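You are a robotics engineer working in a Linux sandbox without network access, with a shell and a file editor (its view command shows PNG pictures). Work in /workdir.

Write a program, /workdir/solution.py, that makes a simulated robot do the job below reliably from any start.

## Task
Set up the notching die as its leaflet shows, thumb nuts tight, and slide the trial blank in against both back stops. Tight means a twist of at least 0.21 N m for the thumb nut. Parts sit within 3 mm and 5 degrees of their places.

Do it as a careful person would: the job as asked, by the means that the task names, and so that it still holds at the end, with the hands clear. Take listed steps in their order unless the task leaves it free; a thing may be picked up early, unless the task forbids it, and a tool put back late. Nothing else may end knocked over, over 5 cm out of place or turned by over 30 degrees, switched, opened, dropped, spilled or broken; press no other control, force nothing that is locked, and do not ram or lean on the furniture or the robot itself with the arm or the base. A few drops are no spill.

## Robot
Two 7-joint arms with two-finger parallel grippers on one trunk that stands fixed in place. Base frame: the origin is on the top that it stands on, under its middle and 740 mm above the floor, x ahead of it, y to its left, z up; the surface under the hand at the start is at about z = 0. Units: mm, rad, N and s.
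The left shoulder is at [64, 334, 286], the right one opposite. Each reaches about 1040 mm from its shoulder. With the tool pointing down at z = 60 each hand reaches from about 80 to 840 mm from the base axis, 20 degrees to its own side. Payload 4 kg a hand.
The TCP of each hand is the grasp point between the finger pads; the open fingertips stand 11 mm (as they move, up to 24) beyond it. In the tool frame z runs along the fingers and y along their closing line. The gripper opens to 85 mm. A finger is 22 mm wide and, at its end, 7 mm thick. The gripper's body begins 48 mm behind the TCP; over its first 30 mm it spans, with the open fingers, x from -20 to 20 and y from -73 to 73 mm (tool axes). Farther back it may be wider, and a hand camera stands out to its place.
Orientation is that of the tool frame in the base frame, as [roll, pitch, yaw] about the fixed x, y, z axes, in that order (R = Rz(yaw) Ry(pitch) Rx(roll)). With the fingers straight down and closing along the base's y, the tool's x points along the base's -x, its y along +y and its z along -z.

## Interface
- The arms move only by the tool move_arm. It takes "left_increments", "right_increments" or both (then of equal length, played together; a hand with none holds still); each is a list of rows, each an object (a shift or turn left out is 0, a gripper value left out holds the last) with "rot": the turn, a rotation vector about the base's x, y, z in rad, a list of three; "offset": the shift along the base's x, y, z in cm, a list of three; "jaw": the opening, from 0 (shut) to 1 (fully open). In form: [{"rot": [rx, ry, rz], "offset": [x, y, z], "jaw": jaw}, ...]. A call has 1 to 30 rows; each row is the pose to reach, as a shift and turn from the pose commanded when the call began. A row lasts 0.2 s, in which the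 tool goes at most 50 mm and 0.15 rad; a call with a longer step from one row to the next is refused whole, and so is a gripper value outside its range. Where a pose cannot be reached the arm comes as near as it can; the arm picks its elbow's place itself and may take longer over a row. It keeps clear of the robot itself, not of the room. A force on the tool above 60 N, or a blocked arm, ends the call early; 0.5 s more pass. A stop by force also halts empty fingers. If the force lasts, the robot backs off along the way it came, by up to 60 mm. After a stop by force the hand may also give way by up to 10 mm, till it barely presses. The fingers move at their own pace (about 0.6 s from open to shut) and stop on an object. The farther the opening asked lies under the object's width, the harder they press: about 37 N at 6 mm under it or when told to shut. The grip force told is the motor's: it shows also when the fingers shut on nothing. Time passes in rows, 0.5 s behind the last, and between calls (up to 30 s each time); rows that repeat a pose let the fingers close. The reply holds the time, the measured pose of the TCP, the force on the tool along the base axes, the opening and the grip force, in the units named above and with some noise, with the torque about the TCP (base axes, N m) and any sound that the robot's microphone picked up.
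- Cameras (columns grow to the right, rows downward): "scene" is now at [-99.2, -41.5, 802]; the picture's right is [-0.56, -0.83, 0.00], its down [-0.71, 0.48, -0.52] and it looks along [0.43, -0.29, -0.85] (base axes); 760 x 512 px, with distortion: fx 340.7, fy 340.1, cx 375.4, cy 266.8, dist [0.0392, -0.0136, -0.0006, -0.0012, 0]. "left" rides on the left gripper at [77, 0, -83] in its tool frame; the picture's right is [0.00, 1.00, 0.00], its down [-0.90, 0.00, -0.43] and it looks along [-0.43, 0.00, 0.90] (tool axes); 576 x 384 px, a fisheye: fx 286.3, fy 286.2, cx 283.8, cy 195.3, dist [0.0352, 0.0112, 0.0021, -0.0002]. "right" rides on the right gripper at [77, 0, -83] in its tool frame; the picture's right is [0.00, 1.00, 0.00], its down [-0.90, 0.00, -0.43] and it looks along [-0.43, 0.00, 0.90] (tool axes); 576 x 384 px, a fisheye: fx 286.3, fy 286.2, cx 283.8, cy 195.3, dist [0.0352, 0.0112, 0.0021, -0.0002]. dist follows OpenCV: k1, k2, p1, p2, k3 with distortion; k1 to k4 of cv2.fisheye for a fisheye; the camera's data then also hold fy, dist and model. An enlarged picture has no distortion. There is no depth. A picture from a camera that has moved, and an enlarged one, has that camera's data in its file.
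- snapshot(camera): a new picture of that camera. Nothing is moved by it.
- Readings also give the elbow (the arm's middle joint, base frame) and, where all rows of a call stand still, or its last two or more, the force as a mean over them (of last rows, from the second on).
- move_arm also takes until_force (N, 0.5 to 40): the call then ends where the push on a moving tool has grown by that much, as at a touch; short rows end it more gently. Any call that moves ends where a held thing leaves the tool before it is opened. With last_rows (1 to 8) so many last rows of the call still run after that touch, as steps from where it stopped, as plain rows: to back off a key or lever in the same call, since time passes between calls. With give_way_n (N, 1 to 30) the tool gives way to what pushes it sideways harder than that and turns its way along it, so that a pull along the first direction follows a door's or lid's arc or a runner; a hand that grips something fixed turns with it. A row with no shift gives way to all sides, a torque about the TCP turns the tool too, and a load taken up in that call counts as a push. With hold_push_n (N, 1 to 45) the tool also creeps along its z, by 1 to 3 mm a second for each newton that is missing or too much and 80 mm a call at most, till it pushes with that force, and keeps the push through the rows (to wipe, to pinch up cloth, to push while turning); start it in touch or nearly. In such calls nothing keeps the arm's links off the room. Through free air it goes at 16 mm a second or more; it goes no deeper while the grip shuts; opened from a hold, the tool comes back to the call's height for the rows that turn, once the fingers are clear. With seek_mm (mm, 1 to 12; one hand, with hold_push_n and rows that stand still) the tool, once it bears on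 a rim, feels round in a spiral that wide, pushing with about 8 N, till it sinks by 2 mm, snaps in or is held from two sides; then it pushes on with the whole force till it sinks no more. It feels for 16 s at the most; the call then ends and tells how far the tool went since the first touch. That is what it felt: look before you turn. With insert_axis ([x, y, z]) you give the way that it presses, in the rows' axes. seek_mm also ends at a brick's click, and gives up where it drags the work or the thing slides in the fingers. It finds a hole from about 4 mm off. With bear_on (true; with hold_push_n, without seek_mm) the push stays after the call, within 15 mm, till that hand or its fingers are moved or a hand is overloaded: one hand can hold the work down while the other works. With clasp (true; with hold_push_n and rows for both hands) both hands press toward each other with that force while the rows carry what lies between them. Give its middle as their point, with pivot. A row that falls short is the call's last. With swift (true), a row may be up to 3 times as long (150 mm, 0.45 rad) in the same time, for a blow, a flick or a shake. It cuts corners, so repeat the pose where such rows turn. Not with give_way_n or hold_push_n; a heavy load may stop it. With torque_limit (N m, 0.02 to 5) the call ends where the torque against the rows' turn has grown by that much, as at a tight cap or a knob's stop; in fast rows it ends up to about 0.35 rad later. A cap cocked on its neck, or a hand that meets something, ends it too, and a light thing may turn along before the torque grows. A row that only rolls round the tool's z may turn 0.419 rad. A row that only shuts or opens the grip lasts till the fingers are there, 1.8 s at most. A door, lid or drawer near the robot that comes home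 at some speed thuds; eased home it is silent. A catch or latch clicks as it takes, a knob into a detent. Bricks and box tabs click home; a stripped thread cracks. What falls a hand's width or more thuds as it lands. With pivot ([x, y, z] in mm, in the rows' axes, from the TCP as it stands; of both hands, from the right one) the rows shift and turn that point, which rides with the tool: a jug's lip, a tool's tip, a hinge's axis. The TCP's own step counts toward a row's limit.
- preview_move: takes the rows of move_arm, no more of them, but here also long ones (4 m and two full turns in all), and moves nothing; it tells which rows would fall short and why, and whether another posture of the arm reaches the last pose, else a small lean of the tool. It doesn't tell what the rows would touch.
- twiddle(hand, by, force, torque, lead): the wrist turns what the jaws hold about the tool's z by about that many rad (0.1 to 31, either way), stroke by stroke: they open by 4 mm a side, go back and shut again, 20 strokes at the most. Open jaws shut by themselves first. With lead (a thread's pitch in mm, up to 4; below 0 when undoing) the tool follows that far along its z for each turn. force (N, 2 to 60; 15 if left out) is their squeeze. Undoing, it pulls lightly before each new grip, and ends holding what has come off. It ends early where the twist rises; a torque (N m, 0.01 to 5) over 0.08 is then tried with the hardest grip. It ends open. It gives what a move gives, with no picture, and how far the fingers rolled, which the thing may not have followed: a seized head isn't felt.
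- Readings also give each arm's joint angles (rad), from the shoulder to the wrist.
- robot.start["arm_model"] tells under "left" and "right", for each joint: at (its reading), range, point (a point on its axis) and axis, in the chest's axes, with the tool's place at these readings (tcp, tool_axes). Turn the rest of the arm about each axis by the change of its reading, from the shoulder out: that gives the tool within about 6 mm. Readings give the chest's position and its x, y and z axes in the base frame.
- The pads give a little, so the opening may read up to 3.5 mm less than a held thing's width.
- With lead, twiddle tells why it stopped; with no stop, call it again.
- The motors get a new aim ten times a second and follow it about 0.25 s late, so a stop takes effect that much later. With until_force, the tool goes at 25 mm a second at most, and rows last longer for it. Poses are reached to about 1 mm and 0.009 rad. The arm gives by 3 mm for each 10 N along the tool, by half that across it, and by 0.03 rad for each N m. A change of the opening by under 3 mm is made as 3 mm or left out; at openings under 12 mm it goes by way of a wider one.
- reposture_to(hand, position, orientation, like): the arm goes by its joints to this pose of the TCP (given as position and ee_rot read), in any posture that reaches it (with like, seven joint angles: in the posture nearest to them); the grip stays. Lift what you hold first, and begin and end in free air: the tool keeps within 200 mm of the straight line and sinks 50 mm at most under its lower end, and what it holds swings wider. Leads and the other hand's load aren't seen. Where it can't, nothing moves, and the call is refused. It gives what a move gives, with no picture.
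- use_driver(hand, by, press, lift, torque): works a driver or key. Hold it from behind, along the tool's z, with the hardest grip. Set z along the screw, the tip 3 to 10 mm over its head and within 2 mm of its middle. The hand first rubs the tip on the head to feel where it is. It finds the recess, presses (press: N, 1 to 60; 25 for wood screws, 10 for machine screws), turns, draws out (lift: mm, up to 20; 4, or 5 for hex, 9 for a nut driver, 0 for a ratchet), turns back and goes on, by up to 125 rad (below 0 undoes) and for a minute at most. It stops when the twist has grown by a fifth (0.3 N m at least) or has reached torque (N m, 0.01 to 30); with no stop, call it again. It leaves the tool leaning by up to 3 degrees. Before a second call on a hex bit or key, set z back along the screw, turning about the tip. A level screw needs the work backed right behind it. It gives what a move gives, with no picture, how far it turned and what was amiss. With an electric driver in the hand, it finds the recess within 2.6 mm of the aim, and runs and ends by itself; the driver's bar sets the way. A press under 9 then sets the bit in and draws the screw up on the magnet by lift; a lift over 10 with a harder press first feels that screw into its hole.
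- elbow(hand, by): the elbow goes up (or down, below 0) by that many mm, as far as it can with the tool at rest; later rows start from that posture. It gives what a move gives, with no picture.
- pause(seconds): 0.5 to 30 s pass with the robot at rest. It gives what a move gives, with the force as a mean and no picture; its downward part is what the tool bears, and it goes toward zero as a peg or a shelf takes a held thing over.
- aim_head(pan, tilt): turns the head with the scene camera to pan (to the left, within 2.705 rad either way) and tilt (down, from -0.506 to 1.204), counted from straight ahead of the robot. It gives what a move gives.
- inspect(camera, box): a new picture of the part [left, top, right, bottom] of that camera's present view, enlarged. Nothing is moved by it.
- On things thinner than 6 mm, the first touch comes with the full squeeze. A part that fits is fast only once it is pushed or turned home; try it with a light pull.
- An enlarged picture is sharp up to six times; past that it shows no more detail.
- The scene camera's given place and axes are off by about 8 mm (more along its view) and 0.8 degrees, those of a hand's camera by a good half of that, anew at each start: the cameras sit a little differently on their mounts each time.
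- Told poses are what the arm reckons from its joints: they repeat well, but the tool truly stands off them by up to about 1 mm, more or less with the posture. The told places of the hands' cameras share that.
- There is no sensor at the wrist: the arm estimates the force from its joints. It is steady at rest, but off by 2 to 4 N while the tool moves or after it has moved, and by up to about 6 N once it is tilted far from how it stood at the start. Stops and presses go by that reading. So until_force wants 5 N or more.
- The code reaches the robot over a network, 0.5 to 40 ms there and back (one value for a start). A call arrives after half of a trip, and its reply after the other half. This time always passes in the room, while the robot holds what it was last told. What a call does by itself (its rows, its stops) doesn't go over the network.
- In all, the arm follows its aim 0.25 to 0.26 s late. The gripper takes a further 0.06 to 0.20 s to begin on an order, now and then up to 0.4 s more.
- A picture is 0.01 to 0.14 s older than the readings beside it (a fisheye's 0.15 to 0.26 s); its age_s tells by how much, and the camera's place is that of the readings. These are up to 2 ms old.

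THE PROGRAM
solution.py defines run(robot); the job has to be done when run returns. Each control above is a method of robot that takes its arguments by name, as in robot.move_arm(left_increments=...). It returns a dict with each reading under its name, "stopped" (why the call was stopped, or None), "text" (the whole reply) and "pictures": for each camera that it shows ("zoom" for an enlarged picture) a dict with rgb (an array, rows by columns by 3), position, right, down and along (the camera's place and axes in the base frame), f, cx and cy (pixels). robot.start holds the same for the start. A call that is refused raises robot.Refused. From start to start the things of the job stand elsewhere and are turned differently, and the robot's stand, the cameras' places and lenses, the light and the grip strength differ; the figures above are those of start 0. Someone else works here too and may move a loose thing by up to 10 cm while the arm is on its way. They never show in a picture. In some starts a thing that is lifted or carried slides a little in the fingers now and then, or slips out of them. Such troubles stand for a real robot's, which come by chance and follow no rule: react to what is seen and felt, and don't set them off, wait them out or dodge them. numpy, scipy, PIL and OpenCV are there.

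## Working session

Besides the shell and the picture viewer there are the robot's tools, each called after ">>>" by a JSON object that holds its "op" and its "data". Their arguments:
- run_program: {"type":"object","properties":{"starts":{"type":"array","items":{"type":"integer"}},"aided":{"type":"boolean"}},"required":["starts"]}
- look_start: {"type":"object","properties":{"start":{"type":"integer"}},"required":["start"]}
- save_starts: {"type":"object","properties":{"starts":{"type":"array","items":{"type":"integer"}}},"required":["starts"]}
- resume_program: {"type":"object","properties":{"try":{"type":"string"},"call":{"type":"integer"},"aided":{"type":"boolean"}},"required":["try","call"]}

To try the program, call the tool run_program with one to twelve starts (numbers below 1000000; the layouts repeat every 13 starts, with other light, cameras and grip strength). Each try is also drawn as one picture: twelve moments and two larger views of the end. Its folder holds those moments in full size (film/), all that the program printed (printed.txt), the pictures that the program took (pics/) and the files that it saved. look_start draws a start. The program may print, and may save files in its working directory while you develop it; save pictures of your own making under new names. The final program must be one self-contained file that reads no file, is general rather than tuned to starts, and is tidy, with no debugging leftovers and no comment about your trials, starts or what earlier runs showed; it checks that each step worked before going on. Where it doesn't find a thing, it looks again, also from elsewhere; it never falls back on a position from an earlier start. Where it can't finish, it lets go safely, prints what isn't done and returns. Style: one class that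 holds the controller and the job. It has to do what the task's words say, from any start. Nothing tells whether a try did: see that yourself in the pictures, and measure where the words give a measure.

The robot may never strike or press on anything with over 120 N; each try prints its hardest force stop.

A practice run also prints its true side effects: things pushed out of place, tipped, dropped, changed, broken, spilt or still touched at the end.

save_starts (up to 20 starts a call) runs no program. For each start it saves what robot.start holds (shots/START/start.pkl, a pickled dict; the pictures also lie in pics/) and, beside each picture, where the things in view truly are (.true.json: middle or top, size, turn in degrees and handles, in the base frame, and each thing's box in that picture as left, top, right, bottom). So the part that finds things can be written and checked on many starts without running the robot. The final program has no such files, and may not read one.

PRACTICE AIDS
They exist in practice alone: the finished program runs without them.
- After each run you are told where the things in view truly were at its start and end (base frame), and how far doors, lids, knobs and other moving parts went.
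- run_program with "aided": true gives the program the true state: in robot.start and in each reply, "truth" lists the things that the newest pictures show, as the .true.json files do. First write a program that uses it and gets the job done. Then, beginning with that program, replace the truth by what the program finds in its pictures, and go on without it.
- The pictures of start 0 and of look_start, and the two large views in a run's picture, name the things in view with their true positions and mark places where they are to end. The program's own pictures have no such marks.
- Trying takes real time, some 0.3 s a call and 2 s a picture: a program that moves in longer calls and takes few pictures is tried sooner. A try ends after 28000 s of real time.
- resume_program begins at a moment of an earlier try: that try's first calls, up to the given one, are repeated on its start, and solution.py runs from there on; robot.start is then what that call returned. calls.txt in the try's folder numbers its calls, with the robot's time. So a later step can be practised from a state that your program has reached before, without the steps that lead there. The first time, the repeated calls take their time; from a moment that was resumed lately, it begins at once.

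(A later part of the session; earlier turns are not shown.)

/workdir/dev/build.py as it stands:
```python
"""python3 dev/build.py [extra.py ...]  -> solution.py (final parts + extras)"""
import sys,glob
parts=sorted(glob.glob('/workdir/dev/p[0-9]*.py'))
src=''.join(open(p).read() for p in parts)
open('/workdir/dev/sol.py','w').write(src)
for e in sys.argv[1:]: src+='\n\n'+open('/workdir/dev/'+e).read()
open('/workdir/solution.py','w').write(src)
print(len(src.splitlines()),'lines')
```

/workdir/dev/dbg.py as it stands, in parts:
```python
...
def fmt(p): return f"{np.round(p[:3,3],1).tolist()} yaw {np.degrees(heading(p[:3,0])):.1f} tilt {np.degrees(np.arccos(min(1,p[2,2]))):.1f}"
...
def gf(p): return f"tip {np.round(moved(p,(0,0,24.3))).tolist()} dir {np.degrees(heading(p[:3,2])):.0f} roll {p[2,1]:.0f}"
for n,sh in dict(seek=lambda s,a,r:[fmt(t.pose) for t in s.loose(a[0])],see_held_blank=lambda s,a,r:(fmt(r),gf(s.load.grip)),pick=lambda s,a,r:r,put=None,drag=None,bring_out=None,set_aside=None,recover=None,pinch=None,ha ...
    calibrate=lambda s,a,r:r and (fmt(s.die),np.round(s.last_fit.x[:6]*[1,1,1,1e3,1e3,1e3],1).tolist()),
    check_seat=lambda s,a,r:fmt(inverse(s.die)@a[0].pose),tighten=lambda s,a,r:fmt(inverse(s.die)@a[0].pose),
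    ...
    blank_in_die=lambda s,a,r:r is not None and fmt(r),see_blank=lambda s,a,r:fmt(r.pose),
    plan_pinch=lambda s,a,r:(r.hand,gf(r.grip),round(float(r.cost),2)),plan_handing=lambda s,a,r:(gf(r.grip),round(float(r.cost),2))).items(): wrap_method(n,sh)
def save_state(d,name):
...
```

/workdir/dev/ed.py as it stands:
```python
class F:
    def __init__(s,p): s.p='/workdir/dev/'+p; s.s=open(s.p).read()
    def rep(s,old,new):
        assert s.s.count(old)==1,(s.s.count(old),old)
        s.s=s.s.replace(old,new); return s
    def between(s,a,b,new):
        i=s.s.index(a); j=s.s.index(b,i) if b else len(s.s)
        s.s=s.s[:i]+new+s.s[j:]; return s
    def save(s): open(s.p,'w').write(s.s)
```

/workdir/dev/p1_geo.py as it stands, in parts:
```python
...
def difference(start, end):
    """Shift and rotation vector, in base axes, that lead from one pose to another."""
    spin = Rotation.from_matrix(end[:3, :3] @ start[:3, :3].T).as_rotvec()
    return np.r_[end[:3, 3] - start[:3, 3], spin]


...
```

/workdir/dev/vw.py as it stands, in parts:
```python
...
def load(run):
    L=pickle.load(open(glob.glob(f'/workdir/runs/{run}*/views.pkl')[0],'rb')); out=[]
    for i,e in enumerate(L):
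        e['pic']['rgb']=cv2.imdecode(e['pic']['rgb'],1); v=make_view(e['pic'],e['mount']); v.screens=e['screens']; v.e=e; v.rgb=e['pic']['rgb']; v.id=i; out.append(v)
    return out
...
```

```bash
cd /workdir/dev && sed -n 450,892p p3_cls.py
```

```text
        if same is None:
            self.things.append(loose_thing(kind, pose, match, doubt))
            return
        reversed_ = kind in ("gauge", "blank") and pose[:3, 0] @ same.pose[:3, 0] < 0
        same.pose, same.doubt, same.match = pose @ turn(Z, np.pi * reversed_), doubt, match

    def survey(self, places, distance, kind=None, wanted=99):
        """Looks at places on the bench, from new sides if a kind is sought, till enough of it is known."""
        views = []
        for x, y in places:
            if len(self.loose(kind)) < wanted:
                earlier = self.eyes if kind else ()
                views.append(self.look_from_afar(np.array([x, y, 0]), distance, 300, earlier))
                self.eyes.append(views[-1].eye)
                self.take_in(views[-1])
        return views

    def seek(self, kind, views):
        """Lists a fallen part that leans on something or lies on top of it, if several pictures agree on it."""
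        bodies, colour = self.bodies(), LOOKS[kind].colour
        painted = [(body, "yellow" if body.middle[2] < SHOE_TOP else "pale") for body in bodies[:DIE_BODIES]]
        painted += [(body, LOOKS[thing.kind].colour) for thing in self.things if thing.kind in LOOKS
                    for body in placed(SHAPES[thing.kind].bodies, thing.pose)]
        reliefs, poses = [relief([body for body in bodies if body.reach > least]) for least in (0, 25)], []
        for view in views:
            shown, alike = ~silhouette(view, view.screens, 4), False
            for body, paint in sorted(painted, key=lambda item: item[0].middle[2]):
                alike = np.where(silhouette(view, [body], 2 * (paint == colour)), paint == colour, alike)
            layers = colours(view, shown)
            for raised in (0, 25, 50, 75):
                for rough in patches(view, kind, layers, shown & ~alike, 0.35, raised)[:3]:
                    for guess, heights in product(guesses(kind, rough, True), reliefs):
                        pose = draped(kind, guess, heights)
                        if abs(pose[2, 3] - guess[2, 3] - raised) < 22 and all(
                                sum(np.divide(apart(pose, other), (6, 0.15))) > 1 for other in poses):
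                            poses.append(pose)
        fits = [align(views, kind, pose, (4, 4, 2, 0.05, 0.05, 2 * slack(kind, pose)), bodies) for pose in poses]
        fits = [(pose, share) for pose, share in fits if share > 0.7 and all(
            np.linalg.norm(centre(kind, pose) - centre(kind, thing.pose)) > 10
            for thing in self.things if thing.kind == kind)]
        if fits:
            pose, share = max(fits, key=lambda fit: fit[1])
            self.things.append(loose_thing(kind, pose, share, 200))

    def loose(self, kind):
        """The loose things of a kind, the surest first."""
        return sorted((thing for thing in self.things if thing.loose and thing.kind == kind),
                      key=lambda thing: -thing.match)

    def find(self, kind, wanted=1):
        """The loose things of a kind. Looks round the place where one went missing, and all over if none is known."""
        if kind in self.last_seen:
            self.search(kind, self.last_seen.pop(kind), min(wanted, len(self.loose(kind)) + 1))
        for places, distance in ((PLACES, 400), (0.6 * PLACES, 330), (1.4 * PLACES, 400), (0.8 * PLACES[::-1], 330)):
            self.survey(self.die[:2, 3] + places, distance, kind, 1)
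            if not self.loose(kind):
                self.mistakes.clear()
                self.fallen.add(kind)
                self.search(kind, self.die[:2, 3], 1)
        if not self.loose(kind):
            raise LookupError(f"no {kind} was found")
        return self.loose(kind)

    def search(self, kind, place, wanted):
        views = self.survey(3 * [place], 340, kind, wanted)
        if len(self.loose(kind)) < wanted and kind in self.fallen:
            self.seek(kind, views)

    def free_bench(self, thing):
        """The distance of each cell of the bench map from all that is neither bare mat nor that thing."""
        own = footprint(placed(SHAPES[thing.kind].bodies, thing.pose), 14) & ~self.stuff
        gaps = ~broad(~(self.mat | own), 8)
        return distance_to(~gaps | self.stuff | footprint(self.bodies(thing), 0))

    def free_spots(self, thing):
        """Poses in which a thing could rest nearby with room all round; tumbled only if it can be righted from there."""
        kind, around = thing.kind, {hand: self.surroundings(hand, thing) for hand in HANDS}
        room = self.free_bench(thing) > SHAPES[kind].size.max() / 2 + 35
        room &= (GRID[..., 0] > 230) & (abs(GRID[..., 1] - self.die[1, 3]) < 420)
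        for tool in thing.failed:
            room &= np.linalg.norm(GRID - tool[:2, 3], axis=2) > 60
        away, places = np.linalg.norm(GRID - thing.pose[:2, 3], axis=2), []
        while room.any() and len(places) < 6:
            places.append(shift(*GRID[room][away[room].argmin()]))
            room &= np.linalg.norm(GRID - places[-1][:2, 3], axis=2) > 90
        spots = [place @ turn(Z, yaw) for place, yaw in product(places[:3], YAWS[::3])]
        for rest in TUMBLED.get(kind, []):
            if rest[2, 2] > thing.pose[2, 2] - 0.5:
                poses = [place @ turn(Z, yaw) @ rest for place, yaw in product(places, YAWS[::2 if lying(rest) else 12])]
                costs = np.array([self.pinching_cost(kind, pose, around) for pose in poses])
                spots += [poses[k] for k in costs.argsort()[:8] if costs[k] < costs.min() + 1]
        return spots

    # ------------------------------------------------------------------ planning

    def way(self, hand, stations, around):
        """Cost and first posture of a short way through stations (tool pose, opening, load), or None."""
        for last in postures(self.shoulder[hand], stations[-1][0])[:3]:
            joints, least, effort = last, np.inf, strain(last)
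            for tool, opening, load in reversed(stations):
                joints = self.nearest(hand, tool, joints)
                least = -1 if joints is None else min(least, self.room(hand, joints, around, opening, load))
                if least < 0.8:
                    break
            else:
                cost = (effort + strain(joints)) / 3 + 2 * max(0, 1 - least / 9) + self.shunned(hand, joints)
                return SimpleNamespace(cost=cost, joints=joints, last=last, gap=least)
        return None

    def plan_put(self, hand, kind, grip, width, seats, around):
        """The best way to set a held thing on one of the seats, or None."""
        best = None
        for index, seat, tool in placings(kind, grip, width, seats):
            cost = np.arccos(-tool[2, 2].clip(-1, 1)) ** 2 + 6 * (1 - seat[2, 2])
            if best and cost > best.cost:
                continue
            rise = FREE_ABOVE[kind] + 6 - seat[2, 3] if on_die(seat) else 20
            opening = int(width + 8)
            stations = [(shift(z=rise + 45) @ tool, opening, cargo(kind, grip)),
                        (shift(z=rise) @ tool, opening, None), (shift(z=rise / 2) @ tool, opening, None),
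                        (tool, opening, None)]
            way = self.way(hand, stations, around)
            if way:
                way.cost += cost + 0.1 * abs(way.joints[6])
                if best is None or way.cost < best.cost:
                    best = SimpleNamespace(**vars(way), index=index, seat=seat, rise=rise)
        return best

    def ways_out(self, thing, tool):
        """Paths, each with its cost, on which a tool can take a thing up; the empty tool comes the same way.

        A thing that lies by the shoe may first have to be drawn out sideways.
        """
        form = SHAPES[thing.kind]
        outline = moved(inverse(self.die) @ thing.pose, form.edges[:, :3])
        beside, low = (abs(outline[:, :2]) < (120, 175)).all(1).any(), outline[:, 2].min()
        rise = 20 + (30 * beside if low < 20 else max(0, STUD_TOP - 14 - low))
        outward = tool[:2, 0] / np.linalg.norm(tool[:2, 0])
        outward *= np.sign(outward @ (thing.pose - self.die)[:2, 3])
        for length in (0, 14, 30, 55) if beside and low < 20 else (0,):
            drawn = shift(*(length * outward), 0.8 * (length > 0)) @ tool
            lifted = shift(z=rise) @ drawn
            yield length / 60, [tool, drawn, lifted, lifted @ shift(z=-85)]

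    def plan_pick(self, thing, seats):
        """The best way to take a thing so that it can be set on one of the seats, or None."""
        best, kind, puts = None, thing.kind, {}
        around = {hand: self.surroundings(hand, thing) for hand in HANDS}
        for (cost, grip, width), hand in product(grasps(kind, thing.pose), self.mount):
            tool, load, ways = thing.pose @ grip, cargo(kind, grip), []
            cost += 1.2 * (hand != self.active) + 3 * tried(thing, tool)
            limit, shut = best.cost if best else np.inf, (tool, int(width), None)
            if cost >= limit or not next(placings(kind, grip, width, seats), None):
                continue
            if not self.way(hand, [(tool, int(width + 8), None), shut], around[hand]):
                continue
            for (effort, path), (extra, spare) in product(self.ways_out(thing, tool), ((0, 18), (0.7, 8))):
                if cost + effort + extra >= min([limit] + [way.cost for way in ways]):
                    continue
                (_, drawn, lifted, hover), opening = path, int(width + spare)
                aloft = [hover, lifted @ shift(z=-40), lifted @ shift(z=-15), lifted, (lifted + drawn) / 2]
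                way = self.way(hand, [(pose, opening, load) for pose in aloft]
                               + [(drawn, opening, None), (tool, opening, None), shut], around[hand])
                if way:
                    way.cost += cost + effort + extra + 3 * max(0, 1 - way.gap / 4)
                    ways.append(SimpleNamespace(**vars(way), thing=thing, hand=hand, grip=grip, width=width,
                                                opening=opening, path=path))
            way = min(ways, key=lambda way: way.cost, default=None)
            if way is None or way.cost >= limit:
                continue
            key = hand, *(inverse(grip)[:, 2:] if kind in ROUND else grip).round(2).flat
            if key not in puts:
                puts[key] = self.plan_put(hand, kind, grip, width, seats, around[hand])
            way.cost += (puts[key].cost if puts[key] else np.inf) + 0.08 * abs(way.joints - self.joints(hand)).max()
            best = way if way.cost < limit else best
        return best

    # ------------------------------------------------------------------ taking and setting down

    def set_jaws(self, hand, opening):
        self.follow(hand, [self.tool(hand)], opening=opening)

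    def holding(self, load):
        opening, force = self.readings[f"{load.hand}_opening"], self.readings[f"{load.hand}_grasp_force"]
        return max(0.35, load.width - 4.5) < opening < load.width + 2.5 and force > 10

    def pick(self, plan):
        """Takes a thing as planned. Returns False, with nothing touched, if it lies otherwise."""
        thing, hand, kind = plan.thing, plan.hand, plan.thing.kind
        self.travel(hand, plan.joints, plan.opening)
        planned, half = thing.pose, SHAPES[kind].size.max() / 2
        views = [self.look(hand, centre(kind, thing.pose), half + 85)]
        self.take_in(views[0])
        if not self.knows(thing):
            return False
        spread = (2, 2, 2.5 if kind == "stop" else 0.5, 0, 0, 0 if kind in ROUND and not lying(planned) else 3 / half)
        for near in (False, True):
            tool, drawn, lifted, hover = thing.pose @ inverse(planned) @ plan.path
            if near:
                self.move(hand, lifted @ shift(z=-20), rest=2)
                views.append(self.look(hand, centre(kind, thing.pose), half + 20))
            pose, share = align(views, kind, thing.pose, spread, self.bodies(thing))
            if share < 0.55:
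                self.move(hand, hover)
                self.dismiss(thing)
                return False
            thing.pose = pose
            length, angle = misplaced(kind, pose, planned)
            if not near and (length > np.clip(plan.gap - 1.5, 1.2, 3) or angle > 0.06):
                return False
        tool, drawn, lifted, hover = thing.pose @ inverse(planned) @ plan.path
        thing.failed.append(tool)
        self.move(hand, lifted)
        stopped = self.follow(hand, [drawn, tool], step=3.5, rest=1, until_force=9)
        if not stopped or apart(self.tool(hand), tool)[0] < 1.5:
            self.set_jaws(hand, 0)
        load = SimpleNamespace(thing=thing, hand=hand, width=plan.width, grip=inverse(thing.pose) @ self.tool(hand))
        if not self.holding(load):
            self.set_jaws(hand, plan.opening)
            self.move(hand, shift(*drawn[:2, 3] - self.tool(hand)[:2, 3]) @ self.tool(hand), lifted, hover, step=15)
            raise RuntimeError(f"the {kind} was not gripped")
        self.load = load
        if self.follow(hand, [drawn, lifted], step=5, until_force=25):
            self.follow(hand, [drawn], step=5, until_force=12)
            self.let_go(70)
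            raise RuntimeError(f"the {kind} is caught under something")
        self.mat |= footprint(placed(SHAPES[kind].bodies, thing.pose), 0) & ~self.stuff
        self.move(hand, hover, step=25)
        return True

    def set_aside(self, spots):
        """Sets the load down on the bench, at one of some spots."""
        load, hand = self.load, self.load.hand
        plan = self.plan_put(hand, load.thing.kind, load.grip, load.width, spots, self.surroundings(hand))
        if plan is None:
            raise RuntimeError(f"there is no place to set the {load.thing.kind} down")
        self.travel(hand, plan.joints)
        tool = seating(load.thing.kind, plan.seat, load.grip, load.width)
        self.move(hand, shift(z=plan.rise) @ tool, step=20)
        self.follow(hand, [shift(z=-1) @ tool], step=3, rest=1, until_force=8)
        self.let_go(60)

    def slides(self, thing):
        """Paths of one or two legs on which a thing can slide over free bench, the shortest first."""
        edge = moved(thing.pose, SHAPES[thing.kind].edges[:, :3])
        blocked = (self.free_bench(thing) < 5) & ~footprint(placed(SHAPES[thing.kind].bodies, thing.pose), 4)

        def reach(start, direction, lengths):
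            steps = np.arange(0, lengths[-1] + 5, 4.0)
            hits = blocked[cells(edge + start + steps[:, None, None] * direction)].any(0)
            return [start + length * direction for length in lengths if not hits[steps < length + 4].any()]

        directions = np.c_[circle(0, 0, 1, 24), np.zeros(24)]
        corners = [end for direction in directions[::2] for end in reach(0, direction, (22, 44))]
        paths = [[end] for direction in directions for end in reach(0, direction, (12, 22, 34, 50, 75, 110, 160, 220))]
        paths += [[corner, end] for corner, direction in product(corners, directions)
                  for end in reach(corner, direction, (60, 110, 170, 230))]
        return sorted(((np.linalg.norm(np.diff([0 * X] + path, axis=0), axis=1).sum() / 90 + 0.3 * len(path), path)
                       for path in paths), key=lambda slide: slide[0])

    def plan_drag(self, thing):
        """The best way to slide a thing, with the fingertips on its top, to where it can be pinched."""
        kind, around, presses, best = thing.kind, {hand: self.surroundings(hand, thing) for hand in HANDS}, [], None
        for (cost, tool, opening), hand in product(pressings(kind, thing.pose), self.mount):
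            stations = [(shift(z=20) @ tool @ shift(z=-80), opening, None), (shift(z=12) @ tool, opening, None),
                        (tool, opening, None)]
            way = len(presses) < 40 and self.way(hand, stations, around[hand])
            if way:
                presses.append((cost + way.cost, hand, stations, way.joints))
        presses = sorted(presses, key=lambda press: press[0])[:12]
        pinching = {}
        for cost, path in self.slides(thing) if presses else ():
            if best and cost + presses[0][0] > best.cost:
                break
            goal = tuple((path[-1] / 6).round())
            if goal not in pinching:
                pinching[goal] = self.pinching_cost(kind, shift(*path[-1]) @ thing.pose, around)
            for effort, hand, stations, joints in presses:
                total = cost + effort + pinching[goal]
                if total >= (best.cost if best else np.inf):
                    break
                (hover, opening, _), _, (tool, _, _) = stations
                points = [point for a, b in zip([0 * X] + path, path) for point in np.linspace(a, b, 6)[1:]]
                along = [(shift(*point) @ tool, opening, None) for point in points]
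                if self.way(hand, stations + along + [(shift(*path[-1]) @ hover, opening, None)], around[hand]):
                    best = SimpleNamespace(cost=total, hand=hand, joints=joints, tool=tool, opening=opening, path=path)
        return best

    def pinching_cost(self, kind, pose, around):
        """How hard it would be to take a thing if it lay in some pose, and so that it can then be righted."""
        tilts = TILTS[[0, 3, 4]] if pose[2, 2] > 0.7 else TILTS[5:]
        for tilt, hand in product(tilts, self.mount):
            useful = [grasp for grasp in grasps(kind, pose, [tilt]) if grasp[1][2, 2] < -0.5 or not lying(pose)]
            for cost, grip, width in useful[:2]:
                lifted, opening = shift(z=30) @ pose @ grip, int(width + 18)
                stations = [(tool, opening, cargo(kind, grip)) for tool in (lifted @ shift(z=-85), lifted)]
                way = self.way(hand, stations + [(pose @ grip, opening, None)], around[hand])
                if way:
                    return 2 * cost + 1.5 * way.cost
        return np.inf

    def drag(self, thing, plan):
        hand, planned = plan.hand, thing.pose
        self.travel(hand, plan.joints, plan.opening)
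        hover = self.tool(hand)
        self.take_in(self.look(hand, centre(thing.kind, planned), 160))
        if not self.knows(thing) or misplaced(thing.kind, thing.pose, planned)[0] > 6:
            return
        self.move(hand, shift(z=12) @ plan.tool, step=20)
        stopped = self.follow(hand, [shift(z=-6) @ plan.tool], step=3, until_force=6)
        start = self.tool(hand)
        if stopped:
            self.follow(hand, 6 * [start] + [shift(*point) @ start for point in plan.path], rest=1,
                        step=3 + np.linalg.norm(plan.path[-1]) / 50, hold_push_n=DRAG_FORCE, insert_axis=[0, 0, -1])
        slid = shift(*(self.tool(hand) - start)[:2, 3])
        self.follow(hand, [shift(z=15) @ self.tool(hand)], step=5)
        thing.pose, thing.doubt = slid @ planned, np.inf
        self.move(hand, slid @ hover, step=20, rest=2)
        self.take_in(self.look(hand, centre(thing.kind, thing.pose), 160))

    def bring_out(self, thing):
        """Looks closer at a thing that cannot be taken for its seat and, if that is all, moves it."""
        if thing.doubt > 330:
            self.survey(2 * [thing.pose[:2, 3]], 260, thing.kind)
            thing.doubt = min(thing.doubt, 330)
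            return
        spots = self.free_spots(thing)
        plan = self.plan_pick(thing, spots)
        if plan:
            return self.pick(plan) and self.set_aside(spots)
        plan = (thing.kind != "stop" or lying(thing.pose)) and self.plan_drag(thing)
        if plan:
            return self.drag(thing, plan)
        self.dismiss(thing)
        raise RuntimeError(f"the {thing.kind} cannot be reached")

    def let_go(self, rise):
        """Opens the fingers, notes where that leaves the load, and lifts the hand away."""
        load, self.load = self.load, None
        load.thing.pose, load.thing.doubt = self.tool(load.hand) @ inverse(load.grip), np.inf
        self.set_jaws(load.hand, min(load.width + 9, OPEN))
        self.move(load.hand, shift(z=rise) @ self.tool(load.hand), step=15, rest=2)

    def see_load(self, view):
        """Measures how the load sits between the fingers."""
        load = self.load
        tool = self.tool(load.hand)
        pads = tool @ shift(z=fingertip(load.width) - 6)
        for scale in (1, 4):
            spread = (1.5 * scale, 0.5, 1.5 * scale, 0.008, 0.03 * scale, 0.008)
            pose, share = align([view], load.thing.kind, tool @ inverse(load.grip), spread, frame=pads)
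            if share > 0.55:
                load.grip = inverse(pose) @ tool
                return pose
        raise RuntimeError(f"the {load.thing.kind} is not seen in the fingers")

    def see_die(self, view, screens=()):
        """The die's pose as one picture has it, so that the camera's errors cancel out."""
        screens = self.bodies()[DIE_BODIES:] + list(screens)
        die, share = align([view], "die", self.die, (1, 1, 1, 0, 0, 0.004), screens)
        return die if share > 0.6 else self.die

    def line_up(self, seat, heights):
        """Holds the load over a seat on the die, measuring both in one picture; returns the seat as seen."""
        load, kind = self.load, self.load.thing.kind
        local = inverse(self.die) @ seat
        for number, rise in enumerate(heights + 3 * heights[-1:]):
            self.move(load.hand, shift(z=rise) @ seat @ load.grip, step=20, rest=2)
            view = self.look(load.hand, moved(seat, (0, 0, rise - 10)), max(SHAPES[kind].size[0] / 2 + 25, 75))
            held = self.see_load(view)
            seat = self.see_die(view, placed(SHAPES[kind].bodies, held)) @ local
            length, angle = misplaced(kind, held, shift(0, 0, held[2, 3] - seat[2, 3]) @ seat)
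            if number >= len(heights) - 1 and length < 0.6 and angle < 0.02:
                break
        return seat

    def put(self, seats):
        """Sets the load on one of the seats and checks it there; returns that seat's number."""
        load, kind, hand = self.load, self.load.thing.kind, self.load.hand
        plan = self.plan_put(hand, kind, load.grip, load.width, seats, self.surroundings(hand))
        if plan is None:
            raise RuntimeError(f"the {kind} cannot be set down as it is held")
        self.travel(hand, plan.joints)
        heights = [plan.rise + 35, plan.rise]
        for attempt in range(3):
            seat = self.line_up(plan.seat, heights[attempt > 0:])
            tool = seating(kind, seat, load.grip, load.width)
            self.follow(hand, [shift(z=-0.8) @ tool], step=2.5, rest=1, until_force=10 + 3 * attempt)
            if attempt and self.tool(hand)[2, 3] > tool[2, 3] + 2.5:
                self.follow(hand, [self.tool(hand)], rest=2, hold_push_n=12, seek_mm=3, insert_axis=[0, 0, -1])
            if self.tool(hand)[2, 3] < tool[2, 3] + 2.5:
                break
            self.move(hand, shift(z=tool[2, 3] + plan.rise - self.tool(hand)[2, 3]) @ self.tool(hand), step=6)
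        else:
            raise RuntimeError(f"the {kind} does not go onto its seat")
        self.let_go(plan.rise + 25)
        self.check_seat(load.thing, hand, plan.seat)
        return plan.index

    def check_seat(self, thing, hand, seat):
        """Makes sure from a picture that a thing sits on its seat."""
        kind, half = thing.kind, SHAPES[thing.kind].size.max() / 2
        view = self.look(hand, centre(kind, seat), max(half + 30, 75))
        die = self.see_die(view)
        spread = (1, 1, 1.5, 0.015, 0.015, 0 if kind in ROUND else 1.5 / half)
        pose, share = align([view], kind, die @ inverse(self.die) @ seat, spread, self.bodies(thing))
        thing.pose = self.die @ inverse(die) @ pose
        length, angle = misplaced(kind, thing.pose, seat)
        if share < 0.6:
            self.lose(thing)
        if share < 0.6 or length > 2.5 or angle > 0.05:
            raise RuntimeError(f"the {kind} does not sit on its seat")
        thing.loose = False

    def tighten(self, nut):
        """Turns a thumb nut down until its twist rises, and checks that it has come down."""
        hand, width = self.active, SHAPES["nut"].size[1]
        around = self.surroundings(hand, nut)
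        for _ in range(3):
            spot = shift(*nut.pose[:2, 3], max(nut.pose[2, 3], STRIPPER_TOP + 3) + 3 + fingertip(width))
            tool = spot @ turn(Z, heading(spot[:3, 3] - self.shoulder[hand])) @ DOWN
            way = self.way(hand, [(shift(z=60) @ tool, 44, None), (tool, 44, None)], around)
            if way is None:
                raise RuntimeError("the nut cannot be reached from above")
            self.travel(hand, way.joints, 44)
            nut.pose = align([self.look(hand, centre("nut", nut.pose), 50)], "nut", nut.pose,
                             (1, 1, 0.5, 0, 0, 0), around.bodies)[0]
            tool[:2, 3] = nut.pose[:2, 3]
            self.move(hand, shift(z=25) @ tool)
            self.follow(hand, [tool], step=4, until_force=10)
            for _ in range(6):
                stopped = self.command("twiddle", hand=hand, by=31, force=15, torque=TWIST, lead=1.25) or ""
                if stopped:
                    break
            slipped_at = re.search(r"about ([\d.]+) N m", stopped)
            tight = float(slipped_at[1]) > TIGHT if slipped_at else "twist" in stopped
            self.move(hand, shift(z=60) @ self.tool(hand), step=15, rest=2)
            view = self.look(hand, centre("nut", nut.pose), 50)
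            down = shift(*nut.pose[:2, 3], STRIPPER_TOP + 2)
            nut.pose, share = align([view], "nut", down, (0.4, 0.4, 3, 0, 0, 0), around.bodies)
            if tight and share > 0.5 and nut.pose[2, 3] < STRIPPER_TOP + 3.5:
                return True
        raise RuntimeError("the nut does not come tight")
```

```bash
cd /workdir/dev && python3 - <<'E'
from ed import F
f=F('dbg.py')
f.rep("calibrate=lambda s,a,r:r and (fmt(s.die),np.round(s.last_fit.x[:6]*[1,1,1,1e3,1e3,1e3],1).tolist()),","calibrate=lambda s,a,r:r and (fmt(s.die),np.round(difference(np.eye(4),s.mount[a[0]])*[1,1,1,1e3,1e3,1e3],1).tolist()),\n    measure_grip=lambda s,a,r:(r,gf(s.load.grip)),plan_haul=lambda s,a,r:(r.hand,np.round(r.path[-1]).tolist(),len(r.path)),")
f.rep("plan_pinch=lambda s,a,r:(r.hand,","plan_pinch=lambda s,a,r:r and (r.hand,")
f.save()
E
python3 build.py dbg.py; cat tr.sh; ls /workdir/runs | tail -8
```

```text
2325 lines
#!/bin/bash
# tr.sh run pattern lines : compact trace after a pattern
grep -m1 -A${3:-60} -- "$2" /workdir/runs/$1*/trace.txt | sed -e 's/ q=\[[^]]*\]//' -e 's/reposture_to/rp/; s/move_arm/mv/; s/; the commanded pose is now the measured one//' | grep -v "inspect$" | cut -c1-${4:-150}
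020_start151
021_start150
022_start156
022_start157
022_start159
022_start161
022_start167
022_start168
```

```bash
cd /workdir/dev && cat p2c_job.py
```

```text
# ---------------------------------------------------------------------------- the leaflet's steps

GAUGE_TOP = PLATE_TOP + SHAPES["gauge"].size[2]
STRIPPER_TOP = GAUGE_TOP + SHAPES["stripper"].size[2]
THREAD = 7.5
STEPS = {
    "insert": [shift(x, side * (PIN_Y - 11.5), SHOE_TOP) @ turn(Z, side * np.pi / 2)
               for x in (PIN_X, -PIN_X) for side in (1, -1)],
    "stop": [shift(STOP_X, side * STOP_Y, PLATE_TOP - SHANK) for side in (1, -1)],
    "gauge": [shift(0, side * PIN_Y, PLATE_TOP) for side in (1, -1)],
    "stripper": [turn(Z, yaw) @ shift(0, PIN_Y - 10, GAUGE_TOP) for yaw in (0, np.pi)],
    "nut": [shift(0, side * PIN_Y, STRIPPER_TOP + THREAD) for side in (1, -1)],
}
ALIKE = {"insert": [0], "stripper": [0], "gauge": [0, np.pi], "nut": YAWS, "stop": YAWS}
FREE_ABOVE = {"insert": PIN_TOP, "stop": PLATE_TOP, "gauge": STUD_TOP, "stripper": STUD_TOP, "nut": STUD_TOP}
TILTS = np.radians([0, 15, -15, 28, -28, 40, -40, 50, -50])
TIP_GAP = 1.6


def footing(kind, pose):
    """A frame in the middle of a thing's main body: z is square to the side that it rests on, x lies along it."""
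    axes, middle = pose[:3, :3].T, SHAPES[kind].bodies[-1].middle
    up = abs(axes[:, 2]).argmax()
    x, z = axes[int(up == 0)], axes[up] * np.sign(axes[up, 2])
    if kind in ROUND and lying(pose):
        x, z, middle = axes[2], Z - axes[2] * axes[2, 2], SHAPES[kind].middle
    frame = shift(*moved(pose, middle))
    frame[:3, :3] = np.transpose([x, np.cross(z, x), z]) / (1, np.linalg.norm(z), np.linalg.norm(z))
    return frame


def holds(kind, pose, size):
    """Where the fingers may close on a thing: a cost, a turn and a shift in its footing, and the width."""
    if kind in ROUND and lying(pose):
        head = 10 if kind == "stop" else 2.5
        return ([(0, angle, head * np.cos(angle), size[1]) for angle in (0, np.pi)]
                + [(1, side * np.pi / 2, 0, SHAPES[kind].size[2]) for side in (1, -1)])
    if kind in ROUND:
        aside = product(np.r_[YAWS, YAWS + np.pi / 12], (6, -6) if pose[2, 2] > 0 else ())
        return [(0, angle, 0, size[1]) for angle in YAWS] + [(0.9, angle, x, size[1]) for angle, x in aside]
    offsets = (0, 10, -10) if kind == "insert" else (0, 14, -14, 28, -28, 42, -42)
    lengthwise = [(1, side * np.pi / 2, 0, size[0]) for side in (1, -1) if size[0] < 60]
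    return [(abs(x) / 20, angle, x, size[1]) for x in offsets for angle in (0, np.pi)] + lengthwise


def grasps(kind, pose, tilts=TILTS):
    """Ways to pinch a resting thing: a cost, the tool's pose in the thing's frame, and the width.

    A tumbled thing is taken slantwise, with the pads short of the side that it is to rest on next.
    """
    frame, found = footing(kind, pose), []
    corners = [body.corners for body in placed(SHAPES[kind].bodies, inverse(frame) @ pose)]
    whole, size = np.vstack(corners), np.ptp(corners[-1], axis=0)
    low = max(whole[:, 2].min() + TIP_GAP, -size[2] / 2 - 1)
    if kind == "stop" and pose[2, 2] > 0.7:
        low = max(-size[2] / 2, HOLDER_TOP + 0.4 - frame[2, 3]) + TIP_GAP
    tumbled = pose[2, 2] < (-0.7 if kind == "stop" else 0.7)
    for (cost, angle, x, width), tilt in product(holds(kind, pose, size), tilts):
        facing = turn(Y, tilt) @ DOWN
        pad = moved(facing, list(product(np.linspace(-11, 11, 23), [0], fingertip(width) - np.arange(38))))
        height, ahead = low - pad[:, 2].min(), -np.sign(tilt)
        x -= pad[pad[:, 2] + height < size[2] / 2, 0].mean()
        if tumbled and abs(tilt) > 0.6:
            reach = (ahead * whole @ turn(Z, angle)[:3, 0]).max()
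            x = ahead * (reach - TIP_GAP - (ahead * pad[:, 0]).max())
        grip = inverse(pose) @ frame @ turn(Z, angle) @ shift(x, 0, height) @ facing
        found.append((cost + 2 * tilt ** 2, grip, width))
    return sorted(found, key=lambda grasp: grasp[0])


def cargo(kind, grip):
    """Points of a held thing in the tool's frame."""
    return moved(inverse(grip), SHAPES[kind].edges[::2, :3])


def seating(kind, seat, grip, width):
    """The tool pose that brings a held thing onto a seat, or as near as the fingertips allow."""
    tips = moved(seat @ grip, [(x, 0, fingertip(width)) for x in (-11, 11)])[:, 2].min()
    ground = seat[2, 3] + SHANK * (kind == "stop") if on_die(seat) else 0
    return shift(z=max(0, ground + 1 - tips)) @ seat @ grip


def on_die(seat):
    return seat[2, 3] > SHOE_TOP - 5


def placings(kind, grip, width, seats):
    """The number and pose of each seat on which a held thing can be set from above, and the tool's pose there."""
    for (index, seat), yaw in product(enumerate(seats), ALIKE[kind]):
        seat = seat @ turn(Z, yaw)
        if seat[2] @ grip[:, 2] < -0.5:
            tool = seating(kind, seat, grip, width)
            if tool[2, 3] - seat[2] @ grip[:, 3] < (7 if kind == "stop" and on_die(seat) else 1.5):
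                yield index, seat, tool


def misplaced(kind, pose, seat):
    """How far a thing is from a seat, in mm and rad, leaving out turns that change nothing."""
    length, angle = apart(pose, seat)
    return length, np.arccos(min(1, pose[:3, 2] @ seat[:3, 2])) if kind in ROUND else angle


def pressings(kind, pose):
    """Ways to set the fingertips on top of a resting thing: a cost, the tool's pose and its opening."""
    size, body, found = SHAPES[kind].size, placed(SHAPES[kind].bodies, pose)[-1], []
    roof, long, frame = body.planes[body.planes[:, 2] > 0.1], size[0] > 60, turn(Z, heading(pose[:3, 0]))
    spots = product((0, 0.15, -0.15, 0.3, -0.3), (0, 0.25, -0.25)) if kind not in ROUND else [(0, 0)]
    for (x, y), yaw, tilt in product(spots, YAWS, TILTS[[0, 3, 4, 7, 8]] * 0.9):
        spot = (body.middle + moved(frame, size * (x, y, 0)))[:2]
        top = (-(roof[:, :2] @ spot + roof[:, 3]) / roof[:, 2]).min()
        opening = 30 * int(long and abs(np.sin(yaw)) > 0.99)
        tip = shift(-11 * np.sign(tilt), 0, -fingertip(opening))
        tool = shift(*spot, top) @ frame @ turn(Z, yaw) @ turn(Y, tilt) @ DOWN @ tip
        found.append((3 * abs(x) + 2 * abs(y) + abs(tilt) + 0.6 * (long and not opening), tool, opening))
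    return sorted(found, key=lambda pressing: pressing[0])


# ---------------------------------------------------------------------------- the blank

STAND = shift(15, 0, -STAND_TOP)
HOME = shift(z=PLATE_TOP)
LEAVE_OPENING, HANDING_OPENING = 26, 44
HANDING_COST = 4.0
BRINK = 22
PAD = np.array(list(product((-11, -5, 0, 5, 11), [0], fingertip(1) - np.arange(0, 38, 3))))


def level(x, y, z, yaw, roll):
    """The pose of a level tool that closes upright, with its shut fingertips at a point."""
    return shift(x, y, z + 0.5) @ turn(Z, yaw) @ turn(Y, np.pi / 2) @ turn(Z, roll) @ shift(z=-fingertip(1))


def on_stand(pose):
    return abs(pose[2, 3] - STAND_TOP) < 3 and pose[2, 2] > 0.999


def off_stand(stand, tool):
    """How far a level tool's pads are from the stand's sides."""
    return (abs(moved(inverse(stand) @ tool, PAD)[:, :2]) - SHAPES["stand"].size[:2] / 2).max(1).min()


def ledge_tools(stand):
    """Level tool poses all round the stand, with the lower finger as near to it as is safe."""
    for yaw, aside, roll in product(np.arange(48) * np.pi / 24, range(-70, 71, 14), (np.pi / 2, -np.pi / 2)):
        tool = stand @ turn(Z, yaw) @ level(-130, aside, STAND_TOP, 0, roll)
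        for _ in range(8):
            tool = tool @ shift(z=off_stand(stand, tool) - 6)
        if off_stand(stand, tool) < 7:
            yield tool


def pitched(stand, flat, gap):
    """A level tool pose, tipped about the stand's far corner until the gripper is a gap above the bench.

    Also gives the opening with which the lower finger then passes under the blank, or None.
    """
    corners = moved(stand, SHAPES["stand"].bodies[0].corners)
    pivot = shift(*corners[(corners @ (flat[:3, 2] + Z)).argmax()])
    for pitch in np.arange(0.08, 0.4, 0.015):
        tool = pivot @ turn(np.cross(Z, flat[:3, 2]), pitch) @ inverse(pivot) @ flat
        opening = 4 * int((tool[2, 3] - flat[2, 3]) / 2) + 10
        if opening < OPEN and moved(tool, gripper(opening).points)[:, 2].min() > gap:
            return tool, opening
    return flat, None


def bite(grip):
    """The share of the pads that lies on the blank."""
    return (abs(moved(grip, PAD)[:, :2]) < SHAPES["blank"].size[:2] / 2).all(1).mean()


def pinch_cost(grip):
    """How poor a hold on the blank's faces is: infinite if it is too shallow, or the blank is in the way."""
    if not 0.38 < bite(grip) < 0.95:
        return np.inf
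    points = cargo("blank", grip)
    gap = min((points @ body.planes[:, :3].T + body.planes[:, 3]).max(1).min() for body in gripper(48).bodies)
    return 2 * max(0, 0.7 - bite(grip)) + np.linalg.norm(grip[:2, 3]) / 100 if gap > 6 else np.inf


@lru_cache(maxsize=None)
def rim_grips():
    """Grips all round the blank."""
    grips = []
    for yaw, aside, share in product(np.arange(24) * np.pi / 12, range(-75, 76, 25), (0.5, 0.68)):
        grip = next((grip for grip in (turn(Z, yaw) @ level(x, aside, 0, 0, np.pi / 2) for x in range(-100, 0, 2))
                     if bite(grip) > share), None)
        if grip is not None and pinch_cost(grip) < np.inf:
            grips += [grip, grip @ turn(Z, np.pi)]
    return grips


def from_behind(grip):
    """A grip on the blank, which is alike when turned end for end, as one on its trailing half."""
    return turn(Z, np.pi * (grip[0, 3] > 0)) @ grip


def edge_grips():
    """Grips on the blank's trailing edge, each with its cost, the best first."""
    grips = [level(-34, y, 0, yaw * np.pi / 12, roll)
             for y, yaw, roll in product(range(-56, 57, 14), range(-3, 4), (np.pi / 2, -np.pi / 2))]
    costs = np.array([pinch_cost(grip) + abs(grip[1, 2]) / 2 for grip in grips])
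    return [(costs[k], grips[k]) for k in costs.argsort() if costs[k] < np.inf]


def sagging(grip):
    """A grip on the blank as it is once the blank's weight has tipped it between the pads."""
    pads = moved(grip, PAD).mean(0)
    return shift(*pads) @ turn(np.cross(Z, pads), 1.6e-4) @ shift(*-pads) @ grip


def feeding(x, z):
    """The blank's pose in the die's frame, nose down a little, with its leading edge at x and z."""
    return shift(x, 0, z) @ turn(Y, 0.06) @ shift(-SHAPES["blank"].size[0] / 2)


def withdrawn(tool, grip, up=Z):
    """The pose of a tool after it has drawn back clear of the blank, whose face looks up."""
    for length in range(44, 200, 8):
        points = moved(grip @ shift(z=-length), gripper(HANDING_OPENING).points)
        if (abs(points[:, :2]) - SHAPES["blank"].size[:2] / 2).max(1).min() > 16:
            break
    return shift(*-length * (tool[:3, 2] - up * (up @ tool[:3, 2]))) @ tool


def pushings():
    """Ways to set the sides of the shut fingers against the edge of the blank at home: a cost and the tool's pose."""
    for side, lean, yaw in product(TILTS[:5], TILTS[:7], (0, np.pi)):
        contact = shift(-SHAPES["blank"].size[0] / 2 - 11 / np.cos(lean), 0, PLATE_TOP)
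        facing = turn(X, side) @ turn(Y, lean) @ turn(Z, yaw) @ DOWN
        yield 3 * side ** 2 + lean ** 2 + (lean > 0), contact @ facing @ shift(z=15 - fingertip(0))
```

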